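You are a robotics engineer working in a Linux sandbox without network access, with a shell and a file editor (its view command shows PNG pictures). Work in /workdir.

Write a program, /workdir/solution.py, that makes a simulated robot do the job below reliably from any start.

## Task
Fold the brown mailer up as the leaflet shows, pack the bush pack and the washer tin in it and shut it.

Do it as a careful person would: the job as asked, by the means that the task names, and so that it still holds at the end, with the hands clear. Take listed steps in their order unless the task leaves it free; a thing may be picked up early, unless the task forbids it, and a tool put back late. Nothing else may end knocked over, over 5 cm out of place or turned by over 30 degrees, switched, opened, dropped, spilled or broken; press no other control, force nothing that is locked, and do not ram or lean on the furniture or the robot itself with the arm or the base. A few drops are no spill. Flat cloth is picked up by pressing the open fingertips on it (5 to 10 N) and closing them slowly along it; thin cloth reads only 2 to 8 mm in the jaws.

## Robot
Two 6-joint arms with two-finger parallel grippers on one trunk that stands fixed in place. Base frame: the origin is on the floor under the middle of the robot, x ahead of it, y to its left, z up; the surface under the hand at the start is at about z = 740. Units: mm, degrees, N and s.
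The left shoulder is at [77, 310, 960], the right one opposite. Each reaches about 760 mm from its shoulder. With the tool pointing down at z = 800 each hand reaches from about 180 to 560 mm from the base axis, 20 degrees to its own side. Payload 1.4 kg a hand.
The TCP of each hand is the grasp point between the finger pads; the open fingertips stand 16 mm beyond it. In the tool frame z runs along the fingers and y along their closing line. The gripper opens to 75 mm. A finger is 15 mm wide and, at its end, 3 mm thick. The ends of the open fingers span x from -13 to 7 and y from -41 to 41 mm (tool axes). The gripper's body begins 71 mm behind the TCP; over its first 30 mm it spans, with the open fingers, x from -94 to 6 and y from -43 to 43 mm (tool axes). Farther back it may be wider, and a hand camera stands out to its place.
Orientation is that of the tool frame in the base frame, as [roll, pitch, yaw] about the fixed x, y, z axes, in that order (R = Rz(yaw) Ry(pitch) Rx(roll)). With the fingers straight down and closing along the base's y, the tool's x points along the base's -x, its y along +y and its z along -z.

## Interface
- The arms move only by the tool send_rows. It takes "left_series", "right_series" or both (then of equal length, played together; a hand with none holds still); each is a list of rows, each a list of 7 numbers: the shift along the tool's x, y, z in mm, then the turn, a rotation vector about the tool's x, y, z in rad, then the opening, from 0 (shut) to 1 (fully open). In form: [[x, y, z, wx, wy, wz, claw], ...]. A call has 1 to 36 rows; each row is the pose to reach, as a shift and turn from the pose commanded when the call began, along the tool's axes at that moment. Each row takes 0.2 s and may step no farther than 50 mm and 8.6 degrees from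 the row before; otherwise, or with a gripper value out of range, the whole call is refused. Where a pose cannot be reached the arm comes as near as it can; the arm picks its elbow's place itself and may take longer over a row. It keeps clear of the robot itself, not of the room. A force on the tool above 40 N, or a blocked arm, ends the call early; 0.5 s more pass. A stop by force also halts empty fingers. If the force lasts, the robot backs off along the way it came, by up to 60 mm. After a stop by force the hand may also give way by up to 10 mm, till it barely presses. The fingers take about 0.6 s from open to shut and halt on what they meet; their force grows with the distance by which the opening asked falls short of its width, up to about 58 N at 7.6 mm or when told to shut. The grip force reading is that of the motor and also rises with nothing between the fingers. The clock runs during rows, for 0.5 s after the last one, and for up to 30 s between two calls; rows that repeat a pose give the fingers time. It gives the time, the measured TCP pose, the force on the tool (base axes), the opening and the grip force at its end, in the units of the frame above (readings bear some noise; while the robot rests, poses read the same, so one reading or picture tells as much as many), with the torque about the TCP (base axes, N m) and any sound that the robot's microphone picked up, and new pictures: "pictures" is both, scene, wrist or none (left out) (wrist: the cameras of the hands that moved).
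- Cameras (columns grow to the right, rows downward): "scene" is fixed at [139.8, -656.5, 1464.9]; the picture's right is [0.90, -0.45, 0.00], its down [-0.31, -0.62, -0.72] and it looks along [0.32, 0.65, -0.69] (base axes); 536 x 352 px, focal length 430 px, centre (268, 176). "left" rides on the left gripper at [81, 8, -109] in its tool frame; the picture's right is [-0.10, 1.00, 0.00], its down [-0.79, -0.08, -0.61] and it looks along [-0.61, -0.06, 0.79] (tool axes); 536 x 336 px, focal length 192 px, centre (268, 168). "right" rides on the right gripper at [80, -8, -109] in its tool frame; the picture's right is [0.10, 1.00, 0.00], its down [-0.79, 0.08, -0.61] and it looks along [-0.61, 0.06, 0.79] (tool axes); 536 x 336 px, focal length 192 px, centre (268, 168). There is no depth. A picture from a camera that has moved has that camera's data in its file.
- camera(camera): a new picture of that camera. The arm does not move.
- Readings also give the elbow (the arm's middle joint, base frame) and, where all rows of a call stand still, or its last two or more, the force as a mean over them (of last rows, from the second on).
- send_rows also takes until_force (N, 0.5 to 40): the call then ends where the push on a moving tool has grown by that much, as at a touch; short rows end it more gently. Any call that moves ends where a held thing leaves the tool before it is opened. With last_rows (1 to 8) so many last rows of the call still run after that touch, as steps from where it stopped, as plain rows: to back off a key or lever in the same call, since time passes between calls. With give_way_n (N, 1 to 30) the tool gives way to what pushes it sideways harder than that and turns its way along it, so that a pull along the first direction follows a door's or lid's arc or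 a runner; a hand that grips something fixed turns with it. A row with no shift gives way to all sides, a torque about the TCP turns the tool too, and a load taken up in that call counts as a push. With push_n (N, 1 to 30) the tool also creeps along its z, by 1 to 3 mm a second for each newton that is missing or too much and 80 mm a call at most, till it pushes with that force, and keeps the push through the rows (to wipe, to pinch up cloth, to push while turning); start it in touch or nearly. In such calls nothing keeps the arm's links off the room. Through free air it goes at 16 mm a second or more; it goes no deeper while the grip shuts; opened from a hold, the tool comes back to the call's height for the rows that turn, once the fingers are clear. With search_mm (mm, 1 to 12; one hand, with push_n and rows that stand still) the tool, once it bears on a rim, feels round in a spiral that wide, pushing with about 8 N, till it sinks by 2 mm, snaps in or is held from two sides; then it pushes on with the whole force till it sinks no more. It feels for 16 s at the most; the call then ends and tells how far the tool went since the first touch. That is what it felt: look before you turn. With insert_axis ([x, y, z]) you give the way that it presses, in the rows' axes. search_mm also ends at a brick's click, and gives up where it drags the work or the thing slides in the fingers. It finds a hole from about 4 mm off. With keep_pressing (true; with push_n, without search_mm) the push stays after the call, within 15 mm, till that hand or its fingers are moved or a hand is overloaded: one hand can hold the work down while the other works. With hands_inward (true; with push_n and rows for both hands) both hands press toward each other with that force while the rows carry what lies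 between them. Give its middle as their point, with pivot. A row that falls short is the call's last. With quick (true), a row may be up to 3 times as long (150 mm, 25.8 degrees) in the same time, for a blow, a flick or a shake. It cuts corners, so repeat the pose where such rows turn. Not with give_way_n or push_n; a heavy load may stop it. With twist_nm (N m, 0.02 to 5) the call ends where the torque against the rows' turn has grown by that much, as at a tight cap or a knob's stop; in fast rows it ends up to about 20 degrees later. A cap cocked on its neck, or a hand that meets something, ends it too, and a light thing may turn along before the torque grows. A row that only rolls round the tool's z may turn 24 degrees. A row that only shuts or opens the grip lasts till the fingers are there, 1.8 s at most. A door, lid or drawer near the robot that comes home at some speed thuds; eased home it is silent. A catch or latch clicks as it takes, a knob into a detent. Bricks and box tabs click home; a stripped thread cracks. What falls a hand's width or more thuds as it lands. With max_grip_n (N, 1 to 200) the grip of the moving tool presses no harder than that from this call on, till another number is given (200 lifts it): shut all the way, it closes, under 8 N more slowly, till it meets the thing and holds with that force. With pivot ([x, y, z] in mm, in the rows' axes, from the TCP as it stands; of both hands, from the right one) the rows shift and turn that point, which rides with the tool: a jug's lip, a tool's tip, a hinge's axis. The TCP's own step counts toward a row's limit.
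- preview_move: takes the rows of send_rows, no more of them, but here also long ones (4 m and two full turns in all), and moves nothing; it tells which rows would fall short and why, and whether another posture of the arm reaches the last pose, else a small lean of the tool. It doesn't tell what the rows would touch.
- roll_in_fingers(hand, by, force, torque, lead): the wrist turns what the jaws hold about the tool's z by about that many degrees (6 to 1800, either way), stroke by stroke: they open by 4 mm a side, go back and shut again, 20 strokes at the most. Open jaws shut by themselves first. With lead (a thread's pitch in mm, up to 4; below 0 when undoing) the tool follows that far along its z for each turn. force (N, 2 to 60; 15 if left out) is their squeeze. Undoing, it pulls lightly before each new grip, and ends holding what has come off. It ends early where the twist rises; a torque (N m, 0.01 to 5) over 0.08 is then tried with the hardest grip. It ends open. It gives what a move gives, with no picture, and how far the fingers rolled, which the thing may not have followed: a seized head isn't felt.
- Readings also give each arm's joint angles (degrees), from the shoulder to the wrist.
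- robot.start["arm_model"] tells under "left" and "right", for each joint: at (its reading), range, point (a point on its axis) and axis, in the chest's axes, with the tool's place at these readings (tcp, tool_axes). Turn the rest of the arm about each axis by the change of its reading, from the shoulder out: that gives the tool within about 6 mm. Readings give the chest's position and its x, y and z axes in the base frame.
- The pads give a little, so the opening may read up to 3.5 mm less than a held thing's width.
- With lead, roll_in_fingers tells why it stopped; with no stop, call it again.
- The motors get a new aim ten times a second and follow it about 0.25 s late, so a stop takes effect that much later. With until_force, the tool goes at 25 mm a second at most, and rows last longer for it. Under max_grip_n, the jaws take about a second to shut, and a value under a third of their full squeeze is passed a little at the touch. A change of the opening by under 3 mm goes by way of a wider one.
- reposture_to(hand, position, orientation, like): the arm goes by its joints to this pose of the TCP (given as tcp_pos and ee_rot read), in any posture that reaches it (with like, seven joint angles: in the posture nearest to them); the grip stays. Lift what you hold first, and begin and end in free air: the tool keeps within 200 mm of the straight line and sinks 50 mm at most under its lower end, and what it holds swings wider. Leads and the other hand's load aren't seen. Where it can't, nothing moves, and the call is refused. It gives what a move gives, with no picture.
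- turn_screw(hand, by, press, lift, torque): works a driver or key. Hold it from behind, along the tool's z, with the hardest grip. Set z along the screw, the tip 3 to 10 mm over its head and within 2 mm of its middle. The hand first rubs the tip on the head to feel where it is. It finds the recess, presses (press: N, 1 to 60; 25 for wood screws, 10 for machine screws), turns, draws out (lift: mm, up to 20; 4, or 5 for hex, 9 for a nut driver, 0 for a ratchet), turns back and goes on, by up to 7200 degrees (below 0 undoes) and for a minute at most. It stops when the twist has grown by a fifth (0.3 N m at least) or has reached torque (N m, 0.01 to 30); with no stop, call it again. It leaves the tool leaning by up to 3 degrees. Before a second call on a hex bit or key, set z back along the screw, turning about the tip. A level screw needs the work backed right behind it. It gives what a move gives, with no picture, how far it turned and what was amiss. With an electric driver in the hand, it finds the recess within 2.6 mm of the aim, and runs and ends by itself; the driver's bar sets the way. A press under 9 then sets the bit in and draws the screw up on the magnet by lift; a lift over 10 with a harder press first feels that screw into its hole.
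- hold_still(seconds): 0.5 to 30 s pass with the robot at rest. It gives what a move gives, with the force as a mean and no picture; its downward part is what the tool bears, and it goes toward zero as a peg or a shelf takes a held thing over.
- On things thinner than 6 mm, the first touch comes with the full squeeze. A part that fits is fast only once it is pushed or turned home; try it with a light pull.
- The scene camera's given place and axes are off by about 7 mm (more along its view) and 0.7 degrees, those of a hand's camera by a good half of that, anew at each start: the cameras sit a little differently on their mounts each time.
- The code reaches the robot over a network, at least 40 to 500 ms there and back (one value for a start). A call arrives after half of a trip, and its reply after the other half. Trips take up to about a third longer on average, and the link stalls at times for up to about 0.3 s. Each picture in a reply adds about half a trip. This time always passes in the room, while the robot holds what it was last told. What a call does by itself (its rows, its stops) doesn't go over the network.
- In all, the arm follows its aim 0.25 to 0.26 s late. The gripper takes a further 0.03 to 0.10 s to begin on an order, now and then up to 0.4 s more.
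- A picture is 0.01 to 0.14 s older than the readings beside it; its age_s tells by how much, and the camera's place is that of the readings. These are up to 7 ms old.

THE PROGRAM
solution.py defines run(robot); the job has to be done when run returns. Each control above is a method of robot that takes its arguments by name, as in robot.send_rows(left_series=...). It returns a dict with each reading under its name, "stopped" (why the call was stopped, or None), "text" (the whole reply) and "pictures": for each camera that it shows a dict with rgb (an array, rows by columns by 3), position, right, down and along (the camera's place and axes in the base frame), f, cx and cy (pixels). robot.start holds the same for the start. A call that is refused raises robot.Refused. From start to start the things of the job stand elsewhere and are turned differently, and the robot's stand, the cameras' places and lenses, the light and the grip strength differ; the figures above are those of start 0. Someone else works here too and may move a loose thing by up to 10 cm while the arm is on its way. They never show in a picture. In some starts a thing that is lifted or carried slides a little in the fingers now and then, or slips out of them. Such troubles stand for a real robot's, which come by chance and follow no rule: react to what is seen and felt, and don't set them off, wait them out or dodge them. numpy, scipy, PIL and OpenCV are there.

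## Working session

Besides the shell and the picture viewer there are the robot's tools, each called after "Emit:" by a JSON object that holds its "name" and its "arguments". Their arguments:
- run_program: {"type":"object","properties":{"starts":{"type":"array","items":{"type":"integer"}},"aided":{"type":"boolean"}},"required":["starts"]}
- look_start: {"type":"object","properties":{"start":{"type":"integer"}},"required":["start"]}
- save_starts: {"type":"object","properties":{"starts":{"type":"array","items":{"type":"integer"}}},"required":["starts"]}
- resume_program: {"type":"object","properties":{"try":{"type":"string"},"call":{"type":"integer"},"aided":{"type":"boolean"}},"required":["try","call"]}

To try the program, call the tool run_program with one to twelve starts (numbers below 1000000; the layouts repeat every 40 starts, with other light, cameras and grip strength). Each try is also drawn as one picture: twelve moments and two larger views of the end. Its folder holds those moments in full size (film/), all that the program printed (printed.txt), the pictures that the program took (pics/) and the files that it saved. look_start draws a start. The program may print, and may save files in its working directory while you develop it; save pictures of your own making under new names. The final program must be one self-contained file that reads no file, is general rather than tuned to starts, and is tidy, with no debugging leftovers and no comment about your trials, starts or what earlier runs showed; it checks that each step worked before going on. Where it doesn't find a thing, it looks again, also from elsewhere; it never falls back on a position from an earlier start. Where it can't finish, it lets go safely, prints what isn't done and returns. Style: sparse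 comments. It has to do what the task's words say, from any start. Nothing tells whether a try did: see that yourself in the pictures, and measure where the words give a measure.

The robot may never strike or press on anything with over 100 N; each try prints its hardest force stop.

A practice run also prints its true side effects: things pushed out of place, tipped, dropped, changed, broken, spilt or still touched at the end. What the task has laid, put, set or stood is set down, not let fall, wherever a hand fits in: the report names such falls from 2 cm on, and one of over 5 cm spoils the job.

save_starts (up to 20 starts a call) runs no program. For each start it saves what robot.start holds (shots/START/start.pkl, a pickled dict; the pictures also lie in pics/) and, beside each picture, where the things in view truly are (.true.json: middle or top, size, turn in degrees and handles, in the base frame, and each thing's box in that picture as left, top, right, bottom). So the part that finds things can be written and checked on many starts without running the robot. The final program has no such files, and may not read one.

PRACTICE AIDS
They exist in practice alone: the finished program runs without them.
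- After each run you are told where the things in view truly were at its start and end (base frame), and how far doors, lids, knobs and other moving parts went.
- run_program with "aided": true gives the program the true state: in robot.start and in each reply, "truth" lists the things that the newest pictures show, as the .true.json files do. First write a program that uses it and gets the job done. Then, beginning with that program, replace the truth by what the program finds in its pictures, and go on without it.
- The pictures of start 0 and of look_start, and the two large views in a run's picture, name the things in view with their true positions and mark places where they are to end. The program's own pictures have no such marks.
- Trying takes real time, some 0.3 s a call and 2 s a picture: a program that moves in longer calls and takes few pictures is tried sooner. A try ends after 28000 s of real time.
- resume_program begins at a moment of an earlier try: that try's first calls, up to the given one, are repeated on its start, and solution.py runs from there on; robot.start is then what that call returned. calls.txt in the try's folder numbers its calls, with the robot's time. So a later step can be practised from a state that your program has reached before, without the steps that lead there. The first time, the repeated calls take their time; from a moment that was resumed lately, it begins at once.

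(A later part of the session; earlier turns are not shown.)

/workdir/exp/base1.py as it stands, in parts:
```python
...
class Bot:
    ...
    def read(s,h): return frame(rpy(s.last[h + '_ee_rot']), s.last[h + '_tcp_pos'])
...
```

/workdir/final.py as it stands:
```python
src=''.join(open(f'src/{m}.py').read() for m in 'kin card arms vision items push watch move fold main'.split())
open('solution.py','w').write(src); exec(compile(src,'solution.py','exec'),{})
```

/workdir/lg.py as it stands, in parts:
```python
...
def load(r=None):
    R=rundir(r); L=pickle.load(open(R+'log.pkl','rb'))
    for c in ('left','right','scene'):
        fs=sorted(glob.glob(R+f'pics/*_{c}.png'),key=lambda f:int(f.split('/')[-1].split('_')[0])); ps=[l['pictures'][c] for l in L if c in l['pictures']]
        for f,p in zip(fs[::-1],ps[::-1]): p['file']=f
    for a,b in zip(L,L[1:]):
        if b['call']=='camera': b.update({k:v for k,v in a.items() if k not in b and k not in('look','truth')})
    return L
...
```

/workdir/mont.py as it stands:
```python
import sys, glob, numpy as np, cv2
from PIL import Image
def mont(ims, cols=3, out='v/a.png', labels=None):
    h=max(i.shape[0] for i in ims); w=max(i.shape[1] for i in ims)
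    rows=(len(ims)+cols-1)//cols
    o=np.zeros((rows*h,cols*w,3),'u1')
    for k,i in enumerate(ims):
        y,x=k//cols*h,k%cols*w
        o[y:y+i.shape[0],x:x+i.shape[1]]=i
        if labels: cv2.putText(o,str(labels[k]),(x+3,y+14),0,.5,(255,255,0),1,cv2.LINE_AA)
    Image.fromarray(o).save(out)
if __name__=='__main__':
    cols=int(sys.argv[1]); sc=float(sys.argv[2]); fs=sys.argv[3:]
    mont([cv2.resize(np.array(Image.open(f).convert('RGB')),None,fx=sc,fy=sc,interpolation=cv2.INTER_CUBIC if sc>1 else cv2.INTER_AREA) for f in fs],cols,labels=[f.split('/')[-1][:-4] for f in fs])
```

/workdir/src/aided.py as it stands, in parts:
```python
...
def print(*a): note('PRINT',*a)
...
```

```bash
cd /workdir && cat src/card.py src/arms.py
```

```text
THICK = 2.8


def both_halves(*half):
    return list(half) + [(-x, y) for x, y in half[::-1] if x]


def die_cut():
    """Name: (parent, hinge point, way out from the hinge, outline), all in the flat blank."""
    ear = [(84.8, 57.2), (130, 57.2), (134, 61), (134, 101), (109.2, 115.1), (84.8, 116.6)]
    panels = {
        'base': (None, (0, 54), -Y, both_halves((88.2, -54), (88.2, 54))),
        'front wall': ('base', (0, -54), -Y, both_halves(
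            (0, -107.6), (6, -109.3), (9.6, -113.4), (10.8, -118.5), (84.8, -118.5), (84.8, -54))),
        'back wall': (None, (0, 54), Y, both_halves((84.8, 54), (84.8, 118.8), (76.7, 118.8))),
        'lid': ('back wall', (0, 118.8), Y, both_halves((76.7, 118.8), (76.7, 223.5))),
        'tuck flap': ('lid', (0, 223.5), Y, both_halves(
            (72, 223.5), (71.7, 267), (68, 275), (63, 279.5), (56, 281.8))),
    }
    for side, s in (('right ', 1), ('left ', -1)):
        for name, parent, outline in (
                ('front ear', 'front wall', [(x, -y) for x, y in ear[::-1]]),
                ('back ear', 'back wall', ear),
                ('outer wall', 'base', [(88.2, -55.4), (153.2, -55.4), (153.2, 55.4), (88.2, 55.4)]),
                ('wall top', side + 'outer wall', [(153.2, -52), (160.1, -52), (160.1, 52), (153.2, 52)]),
                ('inner wall', side + 'wall top', [
                    (160.1, -51.4), (222.6, -48.3), (222.6, -39), (225.8, -37), (225.8, -19), (222.6, -17),
                    (222.6, 17), (225.8, 19), (225.8, 37), (222.6, 39), (222.6, 48.3), (160.1, 51.4)]),
                ('lid wing', 'lid', [(76.7, 122), (82, 122.5), (96.5, 127.8), (111.5, 139.2), (125.2, 155.5),
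                                     (132.3, 166.3), (132.3, 197.2), (76.7, 216.6)])):
            panels[side + name] = (parent, (s * outline[0][0], 0), s * X, [(s * x, y) for x, y in outline][::s])
    return panels


PANELS = die_cut()


def panel_frames(pose, angles):
    """The blank rocks on its back crease, so the base and the back wall have their angles to the table."""
    frames = {}
    for name, (parent, hinge, way, _) in PANELS.items():
        frames[name] = frames.get(parent, pose) @ about((*hinge, THICK / 2), (way[1], -way[0], 0), angles[name])
    return frames


STIFFNESS = vec(250, 250, 200, 14, 14, 12)
OPEN = 75.0
FACING = np.array([[0.0, -1, 0], [-1, 0, 0], [0, 0, -1]])
# A hand's trim: per joint an offset, a gain and a bow; the shoulder's tilt and shift; the camera's shift and bloom.
TRIM_SPREAD = np.r_[2, 2, 2, 2, 2, 4, [0.7] * 6, [0.2] * 6, 0.3, 0.5, 3, 3, 1.5, 1, 1, 1, 0.3]
USUAL_TRIM = np.r_[[0] * 6, -0.25, -0.2, -0.7, -0.25, -0.8, -0.15, [0] * 6, 0, -0.4, 3.5, 0, -0.5, 1.6, 0, -0.2, -0.15]
REST = dict(x=300, y=-40, z=220, out=15, front=0, spin=0, tilt=0, gap=OPEN, off=0, fx=0, fy=0, press=0, bear=1)


class Setback(Exception):
    """A step did not come off; it may be tried again."""


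def attitude(out, front, spin, tilt=0):
    return rot(X, tilt) @ rot(Y, out) @ rot(X, front) @ rot(Z, spin) @ FACING


def joint_errors(trim, q):
    swing = np.radians(q - (15, 20, 100, 50, 80, 0))
    return trim[:6] + trim[6:12] * swing + trim[12:18] * swing ** 2


def apart(A, B):
    return np.linalg.norm((A - B)[:3, 3]), np.degrees(np.linalg.norm(logm(A[:3, :3].T @ B[:3, :3])))


def between(A, B, share):
    D = inv(A) @ B
    return A @ frame(expm(logm(D[:3, :3]) * share), D[:3, 3] * share)


def within_limits(starts, goals):
    rows = []
    for goal in goals:
        n = 1 + int(max(np.max(np.divide(apart(A, B), (48, 8.3))) for A, (B, _) in zip(starts, goal)))
        rows += [[(between(A, B, k / n), waypoint) for A, (B, waypoint) in zip(starts, goal)] for k in range(1, n + 1)]
        starts = [B for B, _ in goal]
    return rows


class Hand:
    """Waypoints are written for the right hand and mirrored for the left one.

    x, y, z: the fingertips in the anchor frame (x outward, y toward the lid); off: that point's offset along
    the closing line; out, front, spin: lean and roll; fx, fy, press: the force that the soft joints are to give.
    """

    def __init__(self, name, anchor):
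        self.name, self.s = name, -SIDE[name]
        self.anchor, self.at = anchor, dict(REST)
        self.trim, self.mount, self.table_tint = USUAL_TRIM, None, 0.0
        self.sent, self.reached, self.rows = None, (self.anchor, self.at), []

    def tool(self, p):
        R = attitude(p['out'], p['front'], p['spin'], p['tilt'])
        T = frame(R, vec(p['x'], p['y'], p['z']) - R @ (0, p['off'], 16))
        return self.anchor @ np.diag([self.s, 1, 1, 1]) @ T @ np.diag([1, self.s, 1, 1])

    def shoulder_error(self, trim):
        R, shoulder = expm(np.radians([*trim[18:20], 0])), vec(60, -300 * self.s, 960)
        return frame(R, shoulder - R @ shoulder + trim[20:23])

    def true_tool(self, q, trim):
        return self.shoulder_error(trim) @ chain(self.name, q + joint_errors(trim, q))[0]

    def order(self, p):
        T = inv(self.shoulder_error(self.trim)) @ self.tool(p)
        q = joints_for(self.name, T)[0]
        _, axes, points = chain(self.name, q)
        force = self.anchor[:3, :3] @ (self.s * p['fx'], p['fy'], -p['press'])
        torque = np.cross(axes, apply(T, (0, self.s * p['off'] * p['bear'], 16)) - points) @ force / 1000
        q = q - joint_errors(self.trim, q) + np.degrees(torque / STIFFNESS)
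        return chain(self.name, np.clip(q, JOINT_LO + 0.5, JOINT_HI - 0.5))[0]

    def reaches(self, **changes):
        return joints_for(self.name, self.order(dict(self.at, **changes)))[1] > 3

    def to(self, step=35, turn=7.5, **changes):
        a, b = self.at, dict(self.at, **changes)
        shift, angle = apart(self.tool(a), self.tool(b))
        n = 1 + int(max(shift / step, angle / turn, abs(a['press'] - b['press']) / 9))
        for k in range(1, n + 1):
            p = {key: a[key] + (b[key] - a[key]) * k / n for key in b}
            self.rows.append((self.order(p), (self.anchor, p)))
        self.at = b
        return self

    def carry(self, anchor, step=30):
        start, (shift, angle) = self.anchor, apart(self.anchor, anchor)
        for k in sweep(0, 1, 1 / max(shift / step, angle / 7, 1)):
            self.anchor = between(start, anchor, k)
            self.to()
        return self

    def back_off(self, distance):
        way = attitude(*(self.at[key] for key in ('out', 'front', 'spin', 'tilt')))[:, 2]
        for _ in range(0, distance, 15):
            step = {key: self.at[key] - 15 * along for key, along in zip('xyz', way)}
            if self.reaches(**step):
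                self.to(**step)
        return self

    def ease_shut(self):
        for gap in range(20, -1, -4):
            self.to(gap=gap)
        return self.dwell(2)

    def dwell(self, rows):
        for _ in range(rows):
            self.to()
        return self


class Arms:
    def __init__(self, robot, anchor):
        self.robot, self.reply = robot, robot.start
        self.left, self.right = self.hands = [Hand(name, anchor) for name in HANDS]
        self.clicks = 0

    def take_in(self, reply):
        self.reply = reply
        self.clicks += reply['text'].count('click')

    def other(self, hand):
        return self.left if hand is self.right else self.right

    def reading(self, hand):
        R = Rotation.from_euler('xyz', self.reply[hand.name + '_ee_rot'], degrees=True).as_matrix()
        return frame(R, self.reply[hand.name + '_tcp_pos'])

    def joints(self, hand):
        return joints_for(hand.name, self.reading(hand))[0]

    def opening(self, hand):
        return self.reply[hand.name + '_opening']

    def tip(self, hand):
        """Where the waypoint's point has got to, in the waypoint's terms."""
        T = inv(hand.anchor) @ hand.true_tool(self.joints(hand), hand.trim)
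        return apply(T, (0, hand.s * hand.at['off'], 16)) * (hand.s, 1, 1)

    def jump(self, hand, **changes):
        T = hand.order(dict(hand.at, **changes))
        try:
            self.reply = self.robot.reposture_to(
                hand=hand.name, position=T[:3, 3].tolist(),
                orientation=Rotation.from_matrix(T[:3, :3]).as_euler('xyz', degrees=True).tolist(),
                like=np.insert(joints_for(hand.name, T)[0], 2, 0).tolist())
        except self.robot.Refused as why:
            hand.anchor, hand.at = hand.reached
            raise Setback(why)
        hand.at = dict(hand.at, **changes)
        hand.sent, hand.reached = T, (hand.anchor, hand.at)

    def play(self, carrying=False, **options):
        """Sends the queued waypoints of both hands together."""
        busy = [hand for hand in self.hands if hand.rows]
        if not busy:
            return
        length = max(len(hand.rows) for hand in busy)
        goals = [[hand.rows[min(i, len(hand.rows) - 1)] for hand in busy] for i in range(length)]
        for hand in busy:
            hand.rows = []
        for _ in range(20):
            goals = within_limits([hand.sent for hand in busy], goals)
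            part, series = goals[:36], {}
            for k, hand in enumerate(busy):
                steps = [(inv(hand.sent) @ T, p['gap']) for T, (_, p) in (row[k] for row in part)]
                series[hand.name + '_series'] = [
                    np.r_[D[:3, 3], logm(D[:3, :3]), np.clip(gap / OPEN, 0, 1)].tolist() for D, gap in steps]
            self.take_in(self.robot.send_rows(**series, **options))
            stop = self.reply['stopped'] or ''.join(re.findall('out of reach.*', self.reply['text']))
            row = re.search(r'row (\d+)', stop)
            done = int(row.group(1)) - 1 if row else len(part)
            for hand, (T, waypoint) in zip(busy, part[max(0, done - 1)]):
                hand.sent, hand.reached = self.reading(hand) if stop else T, waypoint
            # A fold that gives way between the jaws reads like a lost grip.
            if stop and (carrying or 'left the tool' not in stop):
                raise Setback(stop)
            goals = goals[done:]
            if not goals:
                return
        raise Setback('the move was stopped again and again')

    def wait(self, seconds):
        self.take_in(self.robot.hold_still(seconds=seconds))

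    def picture(self, hand):
        return self.robot.camera(camera=hand.name)['pictures'][hand.name]
```

```bash
cd /workdir && cat src/watch.py; cat peek.py; cat ed.py
```

```text
HOME = upright(372, 0)
MIDDLE = vec(0, 45, 0)
SURVEY = ((260, -70, 260, 0, 4, 0), (400, -40, 250, -10, 15, -15), (370, 70, 270, 0, 42, 0), (200, 30, 270, 5, 30, 0),
          (200, 0, 200, 25, 10, 40), (170, 0, 220, 10, 0, 100), (190, -60, 200, 25, 0, -40))
CLOSE_UPS = ((200, -12, 70, 50, 25, 0), (90, -12, 90, 60, 25, 0), (100, 40, 125, 62, 20, -30), (70, 70, 140, 50, 10, 0),
             (84, -12, 70, 0, 25, 0), (30, -20, 130, 0, 15, 20), (95, 60, 70, 0, 5, 90), (60, -60, 70, 0, 0, 90),
             (-30, -70, 70, 25, 16, 90), (0, 0, 150, 24, 20, 90), (40, -54, 70, 42, 0, 90), (110, -40, 70, 50, 0, 90),
             (90, 40, 70, 40, 22, 128), (190, 0, 90, 30, 0, 90))


def waypoint(values):
    return dict(zip(('x', 'y', 'z', 'out', 'front', 'spin'), values))


def indices(folds):
    return [3 + FOLDS.index(fold) for fold in folds]


class Unfinished(Exception):
    """The job cannot go on."""


class Watcher:
    """Keeps track of the mailer and the items with the hands' cameras."""

    def __init__(self, robot):
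        self.arms = Arms(robot, HOME)
        self.left, self.right = self.hands = self.arms.hands
        self.pairs = (self.hands[::-1], self.hands)
        self.state, self.table, self.places, self.seen = None, None, {}, (None,)
        self.studied = False

    @property
    def pose(self):
        return upright(*self.state[:3])

    def angle(self, fold):
        return self.state[indices([fold])[0]]

    def expect(self, deg, *folds):
        self.state[indices(folds)] = deg

    def play(self, **options):
        self.arms.play(**options)

    def linger(self, seconds):
        self.play()
        self.arms.wait(seconds)

    def park(self, hand):
        self.play()
        hand.anchor = HOME
        self.arms.jump(hand, **REST)

    def rest(self, *hands):
        for hand in hands:
            hand.to(**REST)
        for hand in hands:
            self.park(hand)

    def views(self, *hands):
        self.play()
        if self.seen[0] is not self.arms.reply or self.seen[1] != hands:
            self.arms.wait(0.5)
            self.seen = self.arms.reply, hands, [View(self.arms, hand) for hand in hands]
        return list(self.seen[2])

    def calibrate(self, views, reaches):
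        self.state, trims, share = fit_mailer(views, self.state, np.r_[30, 30, 10, [0] * len(FOLDS)], TRIM_SPREAD, reaches)
        if share < 0.7:
            raise Setback('the blank is not clearly seen')
        for hand in self.hands:
            hand.trim = trims[hand]

    def tour(self):
        views = []
        for values in SURVEY:
            for hand in self.hands:
                hand.to(**waypoint(values))
            views += self.views(*self.hands)
        self.rest(*self.hands)
        return views

    def survey(self):
        for hand in sorted(self.hands, key=lambda hand: -abs(self.arms.reading(hand)[1, 3])):
            self.arms.jump(hand)
        views = self.tour()
        for k in range(2):
            fit_mount(views[k::2])
            learn_table_tint(views[k::2])
        self.state = find_blank(views)
        self.calibrate(views, (25, 20, 14, 8, 4, 3, 3))
        self.places = {name: find_item(views, name) for name in ITEMS}
        self.table = Table(views, self.pose, self.places.values())

    def study(self):
        """Learns each arm's errors in the postures that the folding takes."""
        views = self.views(*self.hands)
        for hand in self.hands:
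            for values in CLOSE_UPS:
                views += self.views(hand.to(**waypoint(values)))
            self.rest(hand)
        self.calibrate(views, (14, 8, 4, 3, 3))
        self.studied = True

    def look(self, *hands, changed=()):
        """Updates the mailer's state; the changed folds may stand at any angle."""
        views = self.views(*hands) if hands else self.tour()
        state, share = track(views, self.state, indices(changed))
        if share < 0.4:
            raise Setback('the mailer is not clearly seen')
        kept = [0, 1, 2] + indices((*changed, 'back wall', 'front wall', 'lid'))
        self.state[kept] = state[kept]

    def inspect(self, *folds):
        try:
            self.look(*self.hands, changed=folds)
        except Setback:
            self.look(changed=folds)
        return vec(*map(self.angle, folds))
src=''.join(open(f'src/{m}.py').read() for m in 'kin card dev'.split())+'''
def run(robot):
    t=[]
    for c in ('left','right','scene'): t+=robot.camera(camera=c)['truth']
    print(brief(*truth_state(t,{})))
'''
open('solution.py','w').write(src)
import re
def put(f,code):
    """replace (or append) methods/functions by name"""
    s=open(f).read()
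    ind=re.match(r'\n*( *)',code).group(1)
    for m in re.finditer(rf'^{ind}def (\w+)\(.*?(?=^{ind}def |\Z)',code,re.S|re.M):
        new=m.group(0).rstrip()+'\n'
        o=re.search(rf'^{ind}def {m.group(1)}\([^\n]*\n(?:(?:{ind} +[^\n]*)?\n)*',s,re.M)
        if o: s=s[:o.start()]+new+s[o.start()+len(o.group(0).rstrip())+1:]
        else: s=s.rstrip()+'\n\n'+('' if ind else '\n')+new
    open(f,'w').write(s)
def sub(f,*a):
    s=open(f).read()
    for x,y in zip(a[::2],a[1::2]):
        assert x in s,x
        s=s.replace(x,y)
    open(f,'w').write(s)
def drop(f,*names):
    s=open(f).read()
    for n in names: s=re.sub(rf'^( *)def {n}\([^\n]*\n(?:(?:\1 +[^\n]*)?\n)*','',s,flags=re.M)
    open(f,'w').write(s.rstrip()+'\n')
```

```bash
cd /workdir && cp -r src src_v5 && cp solution.py solution_v5.py && cat src/dev.py src/aided.py; cat src/move.py; python3 peek.py; tail -n 1 runs/076_start*/calls.txt; tail -n 60 runs/076_start276/calls.txt | tr '\n' ';'
```

```text
# ---------------- development harness ----------------
from scipy.optimize import least_squares
import pickle, base64, traceback
np.set_printoptions(precision=1, suppress=True, linewidth=200)
LOCAL={'outer wall':((121,0),(88.2,0)),'wall top':((156.8,0),(153.3,0)),'inner wall':((192.1,0),(160.1,0)),'front ear':((108.8,-85.1),(84.8,-87.3)),
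 'back ear':((108.8,85.1),(84.8,87.3)),'lid wing':((100.8,171.6),(76.7,170))}
LOCAL={**{sd+k:[(s*x,y) for x,y in v] for sd,s in (('right ',1),('left ',-1)) for k,v in LOCAL.items()},
 'front wall':((0,-86.2),(0,-54)),'back wall':((0,86.6),(0,54)),'lid':((0,171.4),(0,118.8)),'tuck flap':((0,252.6),(0,223.5))}
def short(n): return {'base':'Ba','front wall':'F','back wall':'B','lid':'Lid','tuck flap':'Tk'}.get(n) or n[0]+{'outer wall':'O','wall top':'T','inner wall':'I','front ear':'fe','back ear':'be','lid wing':'W'}[n.split(' ',1)[1]]
def truth_state(truth,angles):
    T={t['name'][13:]:t for t in truth if t['name'].startswith('brown mailer')}
    angles=dict(angles,**{n:t['now'] for n,t in T.items() if 'now' in t})
    if '' not in T: return None,angles
    m=T['']; F=panel_frames(np.eye(4),dict.fromkeys(PANELS,0)|angles); A=[(0,0,1.4)]; B=[m['centre']]
    for n,t in T.items():
        k=n
        while k in PANELS and k in T: k=PANELS[k][0]
        if k in ('base',None): A+=[apply(F[n],(*p,1.4)) for p in LOCAL[n]]; B+=[t['centre'],t['pivot']]
    A,B=np.array(A),np.array(B)
    P=lambda x:frame(expm(np.radians([x[4],x[5],0]))@rot(Z,x[3]),x[:3])
    flat=m['tilt']==0
    o=least_squares(lambda x:np.r_[(apply(P(x),A)-B).ravel(),x[3]-m['yaw'],x[4:]*(3 if flat else .1),np.hypot(*x[4:])-m['tilt'],(x[2]-740)*flat*3],np.r_[m['centre'],m['yaw'],.01,.01])
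    return P(o.x),angles
def brief(pose,angles):
    return ('(%.1f %.1f %.1f y%.1f t%.0f) '%(*(pose[:3,3]-(0,0,740)),np.degrees(np.arctan2(pose[1,0],pose[0,0])),np.degrees(np.arccos(min(1,pose[2,2])))) if pose is not None else '')+' '.join('%s%.0f'%(short(n),angles[n]) for n in PANELS if abs(angles.get(n,0))>=1.5)
OUT=open('out.txt','w')
def note(*a): OUT.write(' '.join(str(x) for x in a)+'\n'); OUT.flush()
class Rec:
    def __init__(s,robot,n=0):
        s.r=robot; s.start=robot.start; s.Refused=robot.Refused; s.n=n-1; s.log=[]; s.truth=[]; s.snaps={}; s.keep(robot.start,'start',{})
    def keep(s,r,name,k):
        s.n+=1
        if name!='camera': s.truth=[]
        s.truth=s.truth+list(r.get('truth') or [])*bool(r.get('pictures'))
        s.log.append(dict(r,n=s.n,call=name,args=k,pictures={c:{a:b for a,b in p.items() if a!='rgb'} for c,p in (r.get('pictures') or {}).items()}))
        x=[l for l in r['text'].split('\n') if l and not l.startswith(('left_','right_','chest','time','taken','stops so far')) and 'joints allow' not in l]
        if x: note('  !',s.n,' | '.join(x)[:130])
        return r
    def __getattr__(s,name):
        f=getattr(s.r,name)
        return lambda **k:s.keep(f(**k),name,k)
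    def save(s): pickle.dump(s.log,open('log.pkl','wb')); pickle.dump(s.snaps,open('snaps.pkl','wb'))

def ints(a): return str(np.round(a).astype(int).tolist()).replace(' ','')
class Dev(Job):
    peeking=False; known={}; told={}
    def truth(s):
        r=s.arms.robot; pose,s.known=truth_state(r.truth,s.known)
        an={n:a for n,a in s.known.items() if abs(a-s.told.get(n,0))>2}; s.told.update(an)
        return pose,{n:a if abs(a)>1.5 else 1.5 for n,a in an.items()}
    def report(s,tag):
        pose,an=s.truth()
        d=ints(np.r_[(inv(pose)@s.pose)[:2,3],wrap(s.state[2]-np.degrees(np.arctan2(pose[1,0],pose[0,0])))]) if pose is not None else ints(s.state[:3])
        if getattr(s,'lastn',0)==s.arms.robot.n: return
        s.lastn=s.arms.robot.n
        note(s.arms.robot.n,tag,brief(pose,an),'| err',d,*['%s=%.0f'%(short(n),s.angle(n)) for n in FOLDS if abs(s.angle(n)-s.known.get(n,0))>4])
    def look(s,*hands,**k):
        before=s.state.copy()
        try: super().look(*hands,**k)
        finally: s.report('look %.2f'%SHARE[-1]); s.arms.robot.log[-1].setdefault('first',dict(before=before,k=k)); s.arms.robot.log[-1]['look']=dict(before=before,after=s.state.copy(),k=k,hands=[h.name for h in hands],cal={h.name:(h.trim,h.mount,h.table_tint) for h in s.hands},known=dict(s.known))
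    def calibrate(s,*a): super().calibrate(*a); s.report('calib %.2f'%SHARE[-1])
    def locate(s,name,*hands):
        p=super().locate(name,*hands); t=[t for t in s.arms.robot.truth if t['name']==name]
        note(s.arms.robot.n,name,p is not None and ints(p),t and ints([*t[0]['centre'],t[0]['yaw'],t[0]['tilt']])); return p
    def views(s,*hands):
        s.arms.play(); return super().views(*hands)
    def achieve(s,what,*a):
        if 'bring' not in what and 'push the' not in what and 'move the' not in what: note('--',what)
        return super().achieve(what,*a)
    def inspect(s,*f):
        r=s.arms.robot; o=super().inspect(*f); r.snaps[r.n]=pickle.dumps(dict(s.snap(),n=r.n)); return o
    def play(s,**k):
        busy=[h for h in s.hands if h.rows]
        if not(s.peeking and busy) or all(h.at==REST for h in busy): return super().play(**k)
        super().play(pictures='both',**k); pose,an=s.truth()
        note(' ',s.arms.robot.n,brief(pose,an),*['| %s e%s F%s op%.0f'%(h.name[0],ints(s.arms.tip(h)-[h.at[k] for k in 'xyz']),ints(h.anchor[:3,:3].T@s.arms.reply[h.name+'_wrist_force']*(h.s,1,1)),s.arms.opening(h)) for h in busy])
    def snap(s): return dict(me={k:(__import__('types').SimpleNamespace(**vars(v)) if k=='table' and v else v) for k,v in vars(s).items() if k not in ('arms','left','right','hands','pairs','seen','holder','loads')},hands=[dict(vars(h)) for h in s.hands])
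    def load(s,d):
        vars(s).update(d['me']); s.state=np.r_[s.state[:3],0,s.state[6:]] if len(s.state)==22 else s.state
        for h,v in zip(s.hands,d['hands']): vars(h).update(v); h.at=REST|h.at; h.reached=h.anchor,h.at
SHARE=[0]
def spy(f):
    def g(*a,**k): r=f(*a,**k); SHARE.append(r[-1]); return r
    return g
fit_mailer=spy(fit_mailer); track=spy(track)
def print(*a): note('PRINT',*a)
def run(robot):
    snap=pickle.loads(base64.b64decode(SNAP)) if SNAP else None
    r=Rec(robot,snap['n'] if snap else 0); j=Dev(r)
    try:
        if snap: j.load(snap)
        for step in STEPS:
            j.peeking=step[0]=='+'; note('==',step,'@',r.n,'t',round(j.arms.reply['time_s'])); eval('j.'+step.lstrip('+'),dict(globals(),j=j,L=j.left,R=j.right))
            j.play(); j.arms.wait(.5); r.snaps[r.n]=pickle.dumps(dict(j.snap(),n=r.n))
        note('== end @',r.n,'t',round(j.arms.reply['time_s']))
    except (Setback,Unfinished) as e: note('FAILED',repr(e))
    except Exception: note(traceback.format_exc())
    finally: r.save()


TRUNK_X = 150
TRUNK_EDGE = block([TRUNK_X], range(-430, 431, 20), (845, 870, 893))
BODY_SOLIDS = gripper_solids(OPEN)[2:] + [CAMERA_SOLID]
STOW_LEAN = 27


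def room(T, points):
    """How far the gripper's body stays from the points."""
    return min(np.linalg.norm(beyond(apply(inv(T), points), s.min(0), s.max(0)), axis=1).min() for s in BODY_SOLIDS)


class Mover(Watcher):
    """Brings the blank and the items where the folding needs them."""

    def __init__(self, robot):
        super().__init__(robot)
        self.holder, self.loads, self.cargo = None, {}, vec()
        self.bench, self.slack, self.snags = HOME, 0, []

    def choose_bench(self, behind, x):
        """Where the mailer is to lie for steps that need so much room behind its middle."""
        self.bench = upright(min(max(x, self.table.near + 56), self.table.far - behind), 0)
        self.slack = np.clip(13 + self.table.far - behind - x, 13, 20)

    def achieve(self, what, done, step, tries=3):
        setbacks = 0
        for attempt in range(tries + 1):
            try:
                if done():
                    return
                if attempt < tries:
                    step(attempt)
            except Setback as why:
                print(f'While trying to {what}: {why}')
                self.withdraw()
                setbacks += 1
                if setbacks > 5:
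                    break
        raise Unfinished(f'could not {what}')

    def withdraw(self):
        """Puts back what a hand carries, lets go and takes both hands away."""
        for hand in self.hands:
            hand.rows, (hand.anchor, hand.at) = [], hand.reached
        for hand in sorted(self.hands, key=lambda hand: hand is self.holder):
            if hand in self.loads and self.arms.opening(hand) > 40:
                with suppress(Setback):
                    self.put_down(hand.to(z=100).to(x=hand.at['x'] + 60), self.loads[hand])
            self.loads.pop(hand, None)
            if hand.at != REST:
                with suppress(Setback):
                    hand.to(press=0, fx=0, fy=0, gap=min(OPEN, self.arms.opening(hand) + 12)).dwell(2).back_off(45)
                    hand.to(z=hand.at['z'] + 50)
                    self.play(max_grip_n=200)
                with suppress(Setback):
                    if max(apart(hand.anchor, self.pose)) < 30:
                        hand.to(**REST)
                    self.play()
                with suppress(Setback):
                    self.park(hand)

    def approach(self, hand, **place):
        """Goes to a place by the mailer; the first hand to come makes sure that it is still there."""
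        hand.anchor, other = self.pose, self.arms.other(hand)
        hand.to(**dict(REST, out=0) | place)
        if other.at == REST:
            self.holder = hand
            self.look(hand, other)
            if max(apart(hand.anchor, self.pose)) > 20:
                raise Setback('the mailer has moved')
            hand.anchor = self.pose

    def hold(self, hand, **place):
        self.approach(hand, z=110, **place)
        self.bear_down(hand, 22)

    def release(self, hand):
        hand.to(press=0, fx=0, fy=0).to(z=hand.at['z'] + 10).to(x=hand.at['x'] + 60, z=110)
        self.rest(hand)

    def locate(self, name, *hands):
        place = find_item(self.views(*hands), name, self.places[name])
        self.places[name] = place
        return place

    def search(self, name):
        if self.places[name] is None and self.locate(name, *self.hands) is None:
            self.places[name] = find_item(self.tour(), name)
        if self.places[name] is None:
            raise Setback(f'the {name} is not in sight')

    def grasp(self, hand, name):
        """The best anchor and leans for taking the item; a pack taken askew lines up as the jaws shut."""
        self.search(name)
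        (x, y, turn), card = self.places[name], rim_of(self.state)[::4]

        def merit(way):
            turn, skew, front, out = way
            anchor = upright(x, y, turn + skew)
            T = anchor @ inv(hand.anchor) @ hand.tool(dict(REST, x=0, y=0, z=7, out=out, front=front))
            leeway = min(self.leeway(hand, frame(p=Z * z) @ T, card) for z in (0, 90))
            astray = np.linalg.norm(self.table.bare - apply(T, CAMERA_SOLID).mean(0)[:2], axis=1).min()
            return (30 * leeway - abs(front - STOW_LEAN) - 3 * abs(out) - skew ** 2 / 12 - astray / 3
                    - abs(wrap(turn + skew + 90)) / 4)

        turns, skews = ((turn - 90, turn + 90), range(-24, 25, 12)) if name == 'bush pack' else (range(-180, 1, 15), [0])
        turn, skew, front, out = max(product(turns, skews, (STOW_LEAN, 12, -5, 42, 55), range(-14, 15, 7)), key=merit)
        return upright(x, y, turn + skew), dict(front=front, out=out)

    def take(self, hand, name):
        for _ in range(4):
            hand.anchor, leans = self.grasp(hand, name)
            self.arms.jump(hand, x=0, y=0, z=110, **leans)
            for z in (90, 45):
                before, place = self.places[name], self.locate(name, hand.to(z=z))
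                if place is None:
                    raise Setback(f'the {name} is not where it was')
                moved = upright(*place) @ inv(upright(*before))
                if max(apart(hand.anchor, moved @ hand.anchor)) > 18:
                    hand.to(z=110)
                    self.play()
                    break
                hand.anchor = moved @ hand.anchor
            else:
                hand.to().to(step=12, z=6.5 + 0.35 * abs(leans['out']))
                self.play()
                hand.to(z=hand.at['z'] - max(0, self.arms.tip(hand)[2] - hand.at['z'] - 2)).to(gap=0).dwell(4)
                self.play(max_grip_n=30)
                self.places[name] = None
                if 44 < self.arms.opening(hand) < 56:
                    self.loads[hand] = hand.anchor
                    return
                break
        raise Setback(f'the {name} is not in the jaws')

    def put_down(self, hand, anchor):
        hand.carry(anchor).to(x=0, y=0).to(step=8, z=7)
        self.play(carrying=True)
        hand.to(gap=68).dwell(2).to(z=100)
        self.play(max_grip_n=200)
        del self.loads[hand]

    def set_aside(self, hand, name, spot):
        self.take(hand, name)
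        self.put_down(hand.to(z=38), upright(*spot))
        self.locate(name, hand)
        self.park(hand)

    def spot(self, hand, taken):
        spots = self.table.bare[KDTree(taken).query(self.table.bare)[0] > 62]
        return spots[np.linalg.norm(spots - (502, -290 * hand.s), axis=1).argmin()]

    def clear(self, swept):
        """Takes the items out of the area that the given points cover."""
        area = KDTree(swept)
        for name, hand in zip(ITEMS, (self.right, self.left)):
            self.achieve(f'move the {name} out of the way',
                         lambda: self.places[name] is not None and area.query(self.places[name][:2])[0] > 48,
                         lambda _: self.set_aside(hand, name, self.spot(hand, swept)), 5)

    def slide(self, hand):
        self.play(push_n=3, insert_axis=(-hand.sent[2, :3]).tolist())

    def push_blank(self, goal_x):
        """Slides a fingertip along the table against the blank's edge; a place where it snags isn't used again."""
        items = [complex(*place[:2]) for place in self.places.values() if place is not None]
        point, path = plan_push(self.state, goal_x, self.table, items, self.snags)
        path = apply(inv(HOME), np.c_[path, np.full(len(path), TABLE)])
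        ways, card = vec(*map(unit, np.gradient(path, axis=0))), rim_of(self.state)[::4]

        def stroke(hand, out, front, spin):
            z = abs(attitude(out, front, spin)[2, :2]) @ (8, 3) + 2
            return [dict(REST, x=x * hand.s, y=y, z=z, out=out, front=front, spin=spin, gap=0) for x, y, _ in path]

        def merit(manner):
            tools = [manner[0].tool(p) for p in stroke(*manner)]
            leeway = min(self.leeway(manner[0], T, card) for T in (frame(p=60 * Z) @ tools[0], *tools[::4], tools[-1]))
            digging = max(-0.1, (ways @ tools[0][:3, 2]).max())
            return 2 * min(leeway, 4) - 10 * digging - np.hypot(*manner[1:3]) / 30

        hand, *manner = max(product(self.hands, (-15, 0, 15), (-10, 5, 20, 35), (0, 50, 100)), key=merit)
        first, *others = stroke(hand, *manner)
        before = self.pose
        self.arms.jump(hand, **dict(first, z=75))
        self.look(hand.to(z=55), self.arms.other(hand))
        if max(apart(before, self.pose)) < 15:
            self.snags.append(point)
            hand.to(z=first['z'] + 10).to(**first)
            self.play()
            hand.dwell(4).to(step=1.5, x=first['x'] + 18 * ways[0, 0] * hand.s, y=first['y'] + 18 * ways[0, 1])
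            for p in others:
                hand.to(step=9, **p)
            self.slide(hand)
            x, y, _ = 2 * path[-1] * (hand.s, 1, 1) - self.arms.tip(hand)
            self.slide(hand.to(step=6, x=x, y=y))
            self.snags.pop()
            hand.to(step=12, **dict(others[-1], z=first['z'] + 10))
        self.park(hand.to(step=8, z=20).to(z=80))

    def push_back_wall(self, hand):
        """One finger keeps the base down while the other pushes at the foot of the wall."""
        self.approach(hand, x=120, y=10, z=90, out=20, front=18, spin=90, gap=18, off=9)
        hand.to(x=0, z=40).to(z=16).to(z=8)
        self.play()
        hand.dwell(4).to(step=5, y=30 + arc(14, self.angle('back wall'))[0])
        self.slide(hand.carry(upright(self.bench[0, 3], self.state[1]), 9))
        self.rest(hand.to(step=8, y=15, z=20).to(z=40).to(x=120, y=-10, z=90))

    def lay_out(self, shift):
        """Brings the blank in front of the robot, clear of the leaflet."""
        middle = apply(self.bench, MIDDLE)
        poses = [frame(p=k * (middle - apply(self.pose, MIDDLE))) @ self.pose for k in np.linspace(0, 1, 20)]
        poses += [about(middle, Z, deg) @ self.bench for deg in sweep(wrap(self.state[2] + 90), 0, 6)] + [HOME]
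        elbow_room = [disc(r) + HOME[:2, 3] + (-10, y) for r in (0, 40, 80) for y in (-220, 220)]
        self.clear(np.vstack([footprint(pose) for pose in poses] + elbow_room))

        def push(_):
            if self.angle('back wall') > 30 and self.bench[0, 3] - self.state[0] > 12:
                return self.push_back_wall(self.right)
            self.push_blank(self.bench[0, 3])

        self.achieve('bring the blank in front of the robot', lambda: self.lies_in_place(shift), push, 20)

    def leeway(self, hand, T, card):
        """The least room that a tool frame leaves at the joints' limits and to what stands around."""
        x, y, z = apply(T, np.vstack(BODY_SOLIDS)).T
        rooms = np.r_[x[z < 930] - TRUNK_X - 15, (self.table.far + (z - TABLE) / 2 - x)[abs(y) < 270],
                      self.table.left + (z - TABLE) - y, z - TABLE - 8, room(T, card) - 10]
        return min(joints_for(hand.name, T)[1], rooms.min() / 4, 6)

    def bear_down(self, hand, press):
        hand.to(z=12).to(step=5, z=THICK).to(press=9).dwell(1)
        self.play()
        hand.to(z=self.arms.tip(hand)[2], press=press)
        self.play()

    def lies_in_place(self, shift):
        self.inspect()
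        return np.less(apart(self.pose, self.bench), (shift, shift / 3)).all()
==> runs/076_start241/calls.txt <==
574 1028.2 s reposture_to

==> runs/076_start244/calls.txt <==
546 1120.0 s reposture_to

==> runs/076_start246/calls.txt <==
536 1048.8 s reposture_to

==> runs/076_start250/calls.txt <==
586 1115.0 s reposture_to

==> runs/076_start251/calls.txt <==
551 1146.7 s reposture_to

==> runs/076_start256/calls.txt <==
589 1235.7 s reposture_to

==> runs/076_start262/calls.txt <==
552 1138.3 s reposture_to

==> runs/076_start265/calls.txt <==
575 1278.1 s reposture_to

==> runs/076_start271/calls.txt <==
555 1069.8 s reposture_to

==> runs/076_start272/calls.txt <==
533 1177.3 s reposture_to

==> runs/076_start276/calls.txt <==
541 1017.3 s reposture_to

==> runs/076_start311/calls.txt <==
606 1061.4 s reposture_to
482 895.8 s reposture_to;483 900.8 s send_rows;484 901.8 s reposture_to;485 902.9 s hold_still;486 903.0 s camera;487 903.3 s camera;488 907.0 s send_rows;489 908.1 s hold_still;490 908.3 s camera;491 908.5 s camera;492 912.9 s send_rows;493 921.4 s send_rows;494 930.0 s hold_still;495 936.3 s send_rows;496 937.3 s reposture_to;497 942.1 s send_rows;498 943.0 s reposture_to;499 944.2 s hold_still;500 944.3 s camera;501 944.5 s camera;502 948.7 s send_rows;503 949.9 s hold_still;504 950.0 s camera;505 950.2 s camera;506 954.9 s send_rows;507 960.5 s send_rows;508 961.4 s reposture_to;509 962.6 s hold_still;510 962.7 s camera;511 962.9 s camera;512 965.2 s send_rows;513 966.3 s hold_still;514 966.5 s camera;515 966.7 s camera;516 968.9 s send_rows;517 975.8 s send_rows;518 977.3 s send_rows;519 978.4 s send_rows;520 979.5 s send_rows;521 980.6 s send_rows;522 981.6 s send_rows;523 982.7 s send_rows;524 983.6 s send_rows;525 985.6 s send_rows;526 988.3 s send_rows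;527 1000.9 s hold_still;528 1002.8 s send_rows;529 1006.2 s send_rows;530 1007.0 s reposture_to;531 1007.9 s reposture_to;532 1009.1 s hold_still;533 1009.2 s camera;534 1009.4 s camera;535 1011.5 s send_rows;536 1012.6 s hold_still;537 1012.8 s camera;538 1013.0 s camera;539 1015.6 s send_rows;540 1016.4 s reposture_to;541 1017.3 s reposture_to;
```

Emit:
{"name": "resume_program", "arguments": {"try": "076_start276", "call": 541, "aided": true}}

```text
start 276: the program ran to its end; ended at 1018 s after 3 calls; force stops 0; side effects: none; picture: runs/077_start276/film.png
truly, at the start (base frame, mm): brown mailer middle [358.0, -69.0, 741.0], turned -33.0 degrees; bush pack middle [425.0, 271.0, 750.0], turned -76.0 degrees; brown mailer inside top [360.0, -66.0, 743.0], turned -33.0 degrees; washer tin middle [309.0, -300.0, 749.0], turned 120.0 degrees; brown mailer left back ear middle [313.0, 61.0, 741.0], turned to 0.0 degrees (shut 90.0, open 0.0); brown mailer left wall top middle [226.0, 16.0, 741.0], turned to -0.0 degrees (shut 90.0, open 0.0); brown mailer left outer wall middle [256.0, -4.0, 741.0], turned to -0.0 degrees (shut 90.0, open 0.0); brown mailer left inner wall middle [196.0, 35.0, 741.0], turned to 0.0 degrees (shut 90.0, open 0.0); brown mailer left lid wing middle [366.0, 130.0, 741.0], turned to 0.0 degrees (shut 90.0, open 0.0); brown mailer left front ear middle [221.0, -82.0, 741.0], turned to -0.0 degrees (shut 90.0, open 0.0); brown mailer back wall middle [405.0, 4.0, 741.0], turned to -0.0 degrees (shut 90.0, open 0.0); brown mailer lid middle [451.0, 75.0, 741.0], turned to -0.0 degrees (shut 90.0, open 0.0); brown mailer front wall middle [311.0, -142.0, 741.0], turned to 0.0 degrees (shut 90.0, open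 0.0); brown mailer right front ear middle [403.0, -200.0, 741.0], turned to -0.0 degrees (shut 90.0, open 0.0); brown mailer tuck flap middle [495.0, 143.0, 741.0], turned to -0.0 degrees (shut 90.0, open 0.0); brown mailer right outer wall middle [460.0, -135.0, 741.0], turned to -0.0 degrees (shut 90.0, open 0.0)
truly, at the end (base frame, mm): sealing sleeve middle [323.0, 410.0, 749.0], turned -90.0 degrees; test nipple middle [392.0, 430.0, 766.0], turned -90.0 degrees; test nipple middle [440.0, 430.0, 766.0], turned -90.0 degrees; brown mailer left wall top middle [356.0, 87.0, 807.0], turned to 84.0 degrees (shut 90.0, open 0.0); sealing sleeve middle [319.0, 470.0, 749.0], turned -90.0 degrees; brown mailer right wall top middle [351.0, -83.0, 807.0], turned to 83.6 degrees (shut 90.0, open 0.0); nipple holder middle [440.0, 430.0, 750.0], turned -90.0 degrees; blanking slide middle [391.0, 515.0, 799.0], turned -90.0 degrees; test nipple middle [488.0, 430.0, 766.0], turned -90.0 degrees; blanking slide middle [439.0, 515.0, 799.0], turned -90.0 degrees; brown mailer left outer wall middle [356.0, 91.0, 774.0], turned to 89.6 degrees (shut 90.0, open 0.0); brown mailer left front ear middle [322.0, 88.0, 775.0], turned to 89.5 degrees (shut 90.0, open 0.0); brown mailer right outer wall middle [350.0, -86.0, 774.0], turned to 89.6 degrees (shut 90.0, open 0.0); brown mailer right front ear middle [317.0, -82.0, 775.0], turned to 89.5 degrees (shut 90.0, open 0.0); brown mailer left inner wall middle [356.0, 84.0, 775.0], turned to 95.3 degrees (shut 90.0, open 0.0); brown mailer right inner wall middle [351.0, -79.0, 775.0], turned to 95.7 degrees (shut 90.0, open 0.0)
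truly, parts that move: brown mailer left back ear turns from 90 (shut) to 0 (open) degrees: 0 at the start, -30.4 to 156.4 on the way, 89.5 at the end; brown mailer left wall top turns from 90 (shut) to 0 (open) degrees: -0 at the start, -0.7 to 98 on the way, 84 at the end; brown mailer left outer wall turns from 90 (shut) to 0 (open) degrees: -0 at the start, -0.3 to 90.4 on the way, 89.6 at the end; brown mailer left inner wall turns from 90 (shut) to 0 (open) degrees: 0 at the start, 0 to 120.8 on the way, 95.3 at the end; brown mailer left lid wing turns from 90 (shut) to 0 (open) degrees: 0 at the start, 0 to 159.4 on the way, 94.2 at the end; brown mailer left front ear turns from 90 (shut) to 0 (open) degrees: -0 at the start, -27.8 to 162 on the way, 89.5 at the end; brown mailer back wall turns from 90 (shut) to 0 (open) degrees: -0 at the start, -0 to 148.8 on the way, 88.4 at the end; brown mailer lid turns from 90 (shut) to 0 (open) degrees: -0 at the start, -2.9 to 94.3 on the way, 94.1 at the end
(353.3 2.2 -0.1 y-91.8 t0) rfe90 rO90 rT84 rI96 lfe90 lO90 lT84 lI95
```

```bash
cd /workdir; python3 final.py; cat lg.py | head -30; python3 - <<'E'
import glob,pickle,os,re
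for f in sorted(glob.glob('runs/0[56]*_start*/out.txt'))[-60:]:
    t=open(f).read()
    if 'press the lid home' not in t or 'stand the front' not in t: continue
    L=pickle.load(open(f[:-7]+'log.pkl','rb'))
    marks={m.group(1):int(m.group(2)) for m in re.finditer(r'== \+?(\w+)\(?\)? @ (\d+)',t)}
    def at(n,name):
        v=[x['now'] for l in L if l['n']<=n and l['call']=='camera' for x in l.get('truth') or [] if x['name']=='brown mailer '+name]
        return v[-1] if v else -1
    print(f.split('/')[1],*['%s F%.0f B%.0f |'%(k[:5],at(marks[k],'front wall'),at(marks[k],'back wall')) for k in ('turn_ears_in','lock_sides','pack','prepare_lid','shut_lid','end') if k in marks],'lid %.0f tk %.0f'%(at(9999,'lid'),at(9999,'tuck flap')))
E
```

```text
import glob,pickle,sys,numpy as np,cv2
from mont import mont
def rundir(r=None):
    if r is None: return sorted(glob.glob('runs/*/'))[-1]
    a,_,b=str(r).partition('s'); return glob.glob('runs/%03d_start%s/'%(int(a),b or '*'))[0]
def load(r=None):
    R=rundir(r); L=pickle.load(open(R+'log.pkl','rb'))
    for c in ('left','right','scene'):
        fs=sorted(glob.glob(R+f'pics/*_{c}.png'),key=lambda f:int(f.split('/')[-1].split('_')[0])); ps=[l['pictures'][c] for l in L if c in l['pictures']]
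        for f,p in zip(fs[::-1],ps[::-1]): p['file']=f
    for a,b in zip(L,L[1:]):
        if b['call']=='camera': b.update({k:v for k,v in a.items() if k not in b and k not in('look','truth')})
    return L
def rgb(p): return cv2.imread(p['file'])[...,::-1].copy()
if __name__=='__main__':
    c,s,*ns=sys.argv[1:]; L=None; ims=[]; lab=[]
    for n in ns:
        if ':' in n or L is None:
            r,_,n=n.rpartition(':'); L={l['n']:l for l in load(r or None)}
        cam=n.lstrip('0123456789')
        for k,p in L[int(n.rstrip('lrs'))]['pictures'].items():
            if not cam or k[0] in cam: ims.append(cv2.resize(rgb(p)[:336],None,fx=float(s),fy=float(s),interpolation=cv2.INTER_AREA)); lab.append(n)
    mont(ims,int(c),labels=lab)
062_start42 turn_ F15 B91 | lock_ F87 B77 | pack F90 B89 | prepa F89 B88 | shut_ F89 B88 | end F89 B83 | lid 1 tk 48
062_start87 turn_ F22 B87 | lock_ F88 B74 | pack F90 B86 | prepa F90 B86 | shut_ F90 B86 | end F90 B83 | lid 2 tk 48
066_start106 turn_ F15 B87 | lock_ F88 B74 | pack F90 B86 | prepa F90 B86 | shut_ F90 B86 | end F90 B83 | lid 1 tk 48
066_start121 turn_ F0 B33 | lock_ F90 B75 | pack F90 B88 | prepa F90 B87 | shut_ F90 B87 | end F90 B83 | lid 1 tk 48
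066_start49 turn_ F14 B91 | lock_ F88 B77 | pack F90 B88 | prepa F90 B87 | shut_ F90 B87 | end F82 B83 | lid 99 tk 89
066_start55 turn_ F16 B88 | lock_ F89 B75 | pack F90 B86 | prepa F90 B86 | shut_ F90 B86 | end F90 B83 | lid 1 tk 49
066_start63 turn_ F16 B91 | lock_ F89 B76 | pack F90 B88 | prepa F90 B87 | shut_ F90 B87 | end F90 B83 | lid 100 tk 49
066_start73 turn_ F15 B84 | lock_ F88 B74 | pack F90 B86 | prepa F89 B86 | shut_ F89 B86 | lid 93 tk 86
067_start54 turn_ F17 B89 | lock_ F89 B77 | pack F90 B88 | prepa F90 B87 | shut_ F90 B87 | end F89 B88 | lid 94 tk 85
068_start160 turn_ F24 B88 | lock_ F86 B73 | pack F89 B86 | prepa F90 B86 | shut_ F90 B86 | end F90 B83 | lid 1 tk 48
068_start162 turn_ F15 B87 | lock_ F88 B73 | pack F89 B86 | prepa F89 B86 | shut_ F90 B86 | end F89 B83 | lid 92 tk 88
068_start163 turn_ F16 B89 | lock_ F89 B76 | pack F90 B87 | prepa F90 B87 | shut_ F90 B87 | end F90 B83 | lid 1 tk 48
068_start164 turn_ F15 B89 | lock_ F87 B76 | pack F89 B87 | prepa F90 B87 | shut_ F90 B86 | end F90 B83 | lid 94 tk 48
068_start165 turn_ F24 B90 | lock_ F88 B78 | pack F89 B88 | prepa F90 B88 | shut_ F90 B88 | end F90 B84 | lid 0 tk 48
068_start167 turn_ F15 B88 | lock_ F88 B74 | pack F90 B87 | prepa F90 B87 | shut_ F90 B86 | end F90 B87 | lid 95 tk 48
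068_start168 turn_ F19 B89 | lock_ F88 B75 | pack F90 B87 | prepa F90 B87 | shut_ F90 B87 | end F90 B83 | lid 1 tk 48
068_start170 turn_ F18 B90 | lock_ F89 B77 | pack F90 B87 | prepa F90 B86 | shut_ F90 B86 | end F90 B83 | lid 1 tk 48
068_start171 turn_ F10 B88 | lock_ F82 B74 | pack F90 B86 | prepa F90 B86 | shut_ F89 B86 | end F90 B84 | lid 99 tk 80
068_start172 turn_ F15 B89 | lock_ F89 B76 | pack F90 B88 | prepa F90 B88 | shut_ F90 B88 | end F90 B83 | lid 0 tk 48
068_start173 turn_ F9 B88 | lock_ F75 B75 | pack F89 B85 | prepa F89 B85 | shut_ F89 B85 | end F89 B84 | lid 1 tk 47
068_start176 turn_ F27 B89 | lock_ F85 B74 | pack F90 B86 | prepa F90 B86 | shut_ F90 B86 | end F90 B83 | lid 0 tk 49
```

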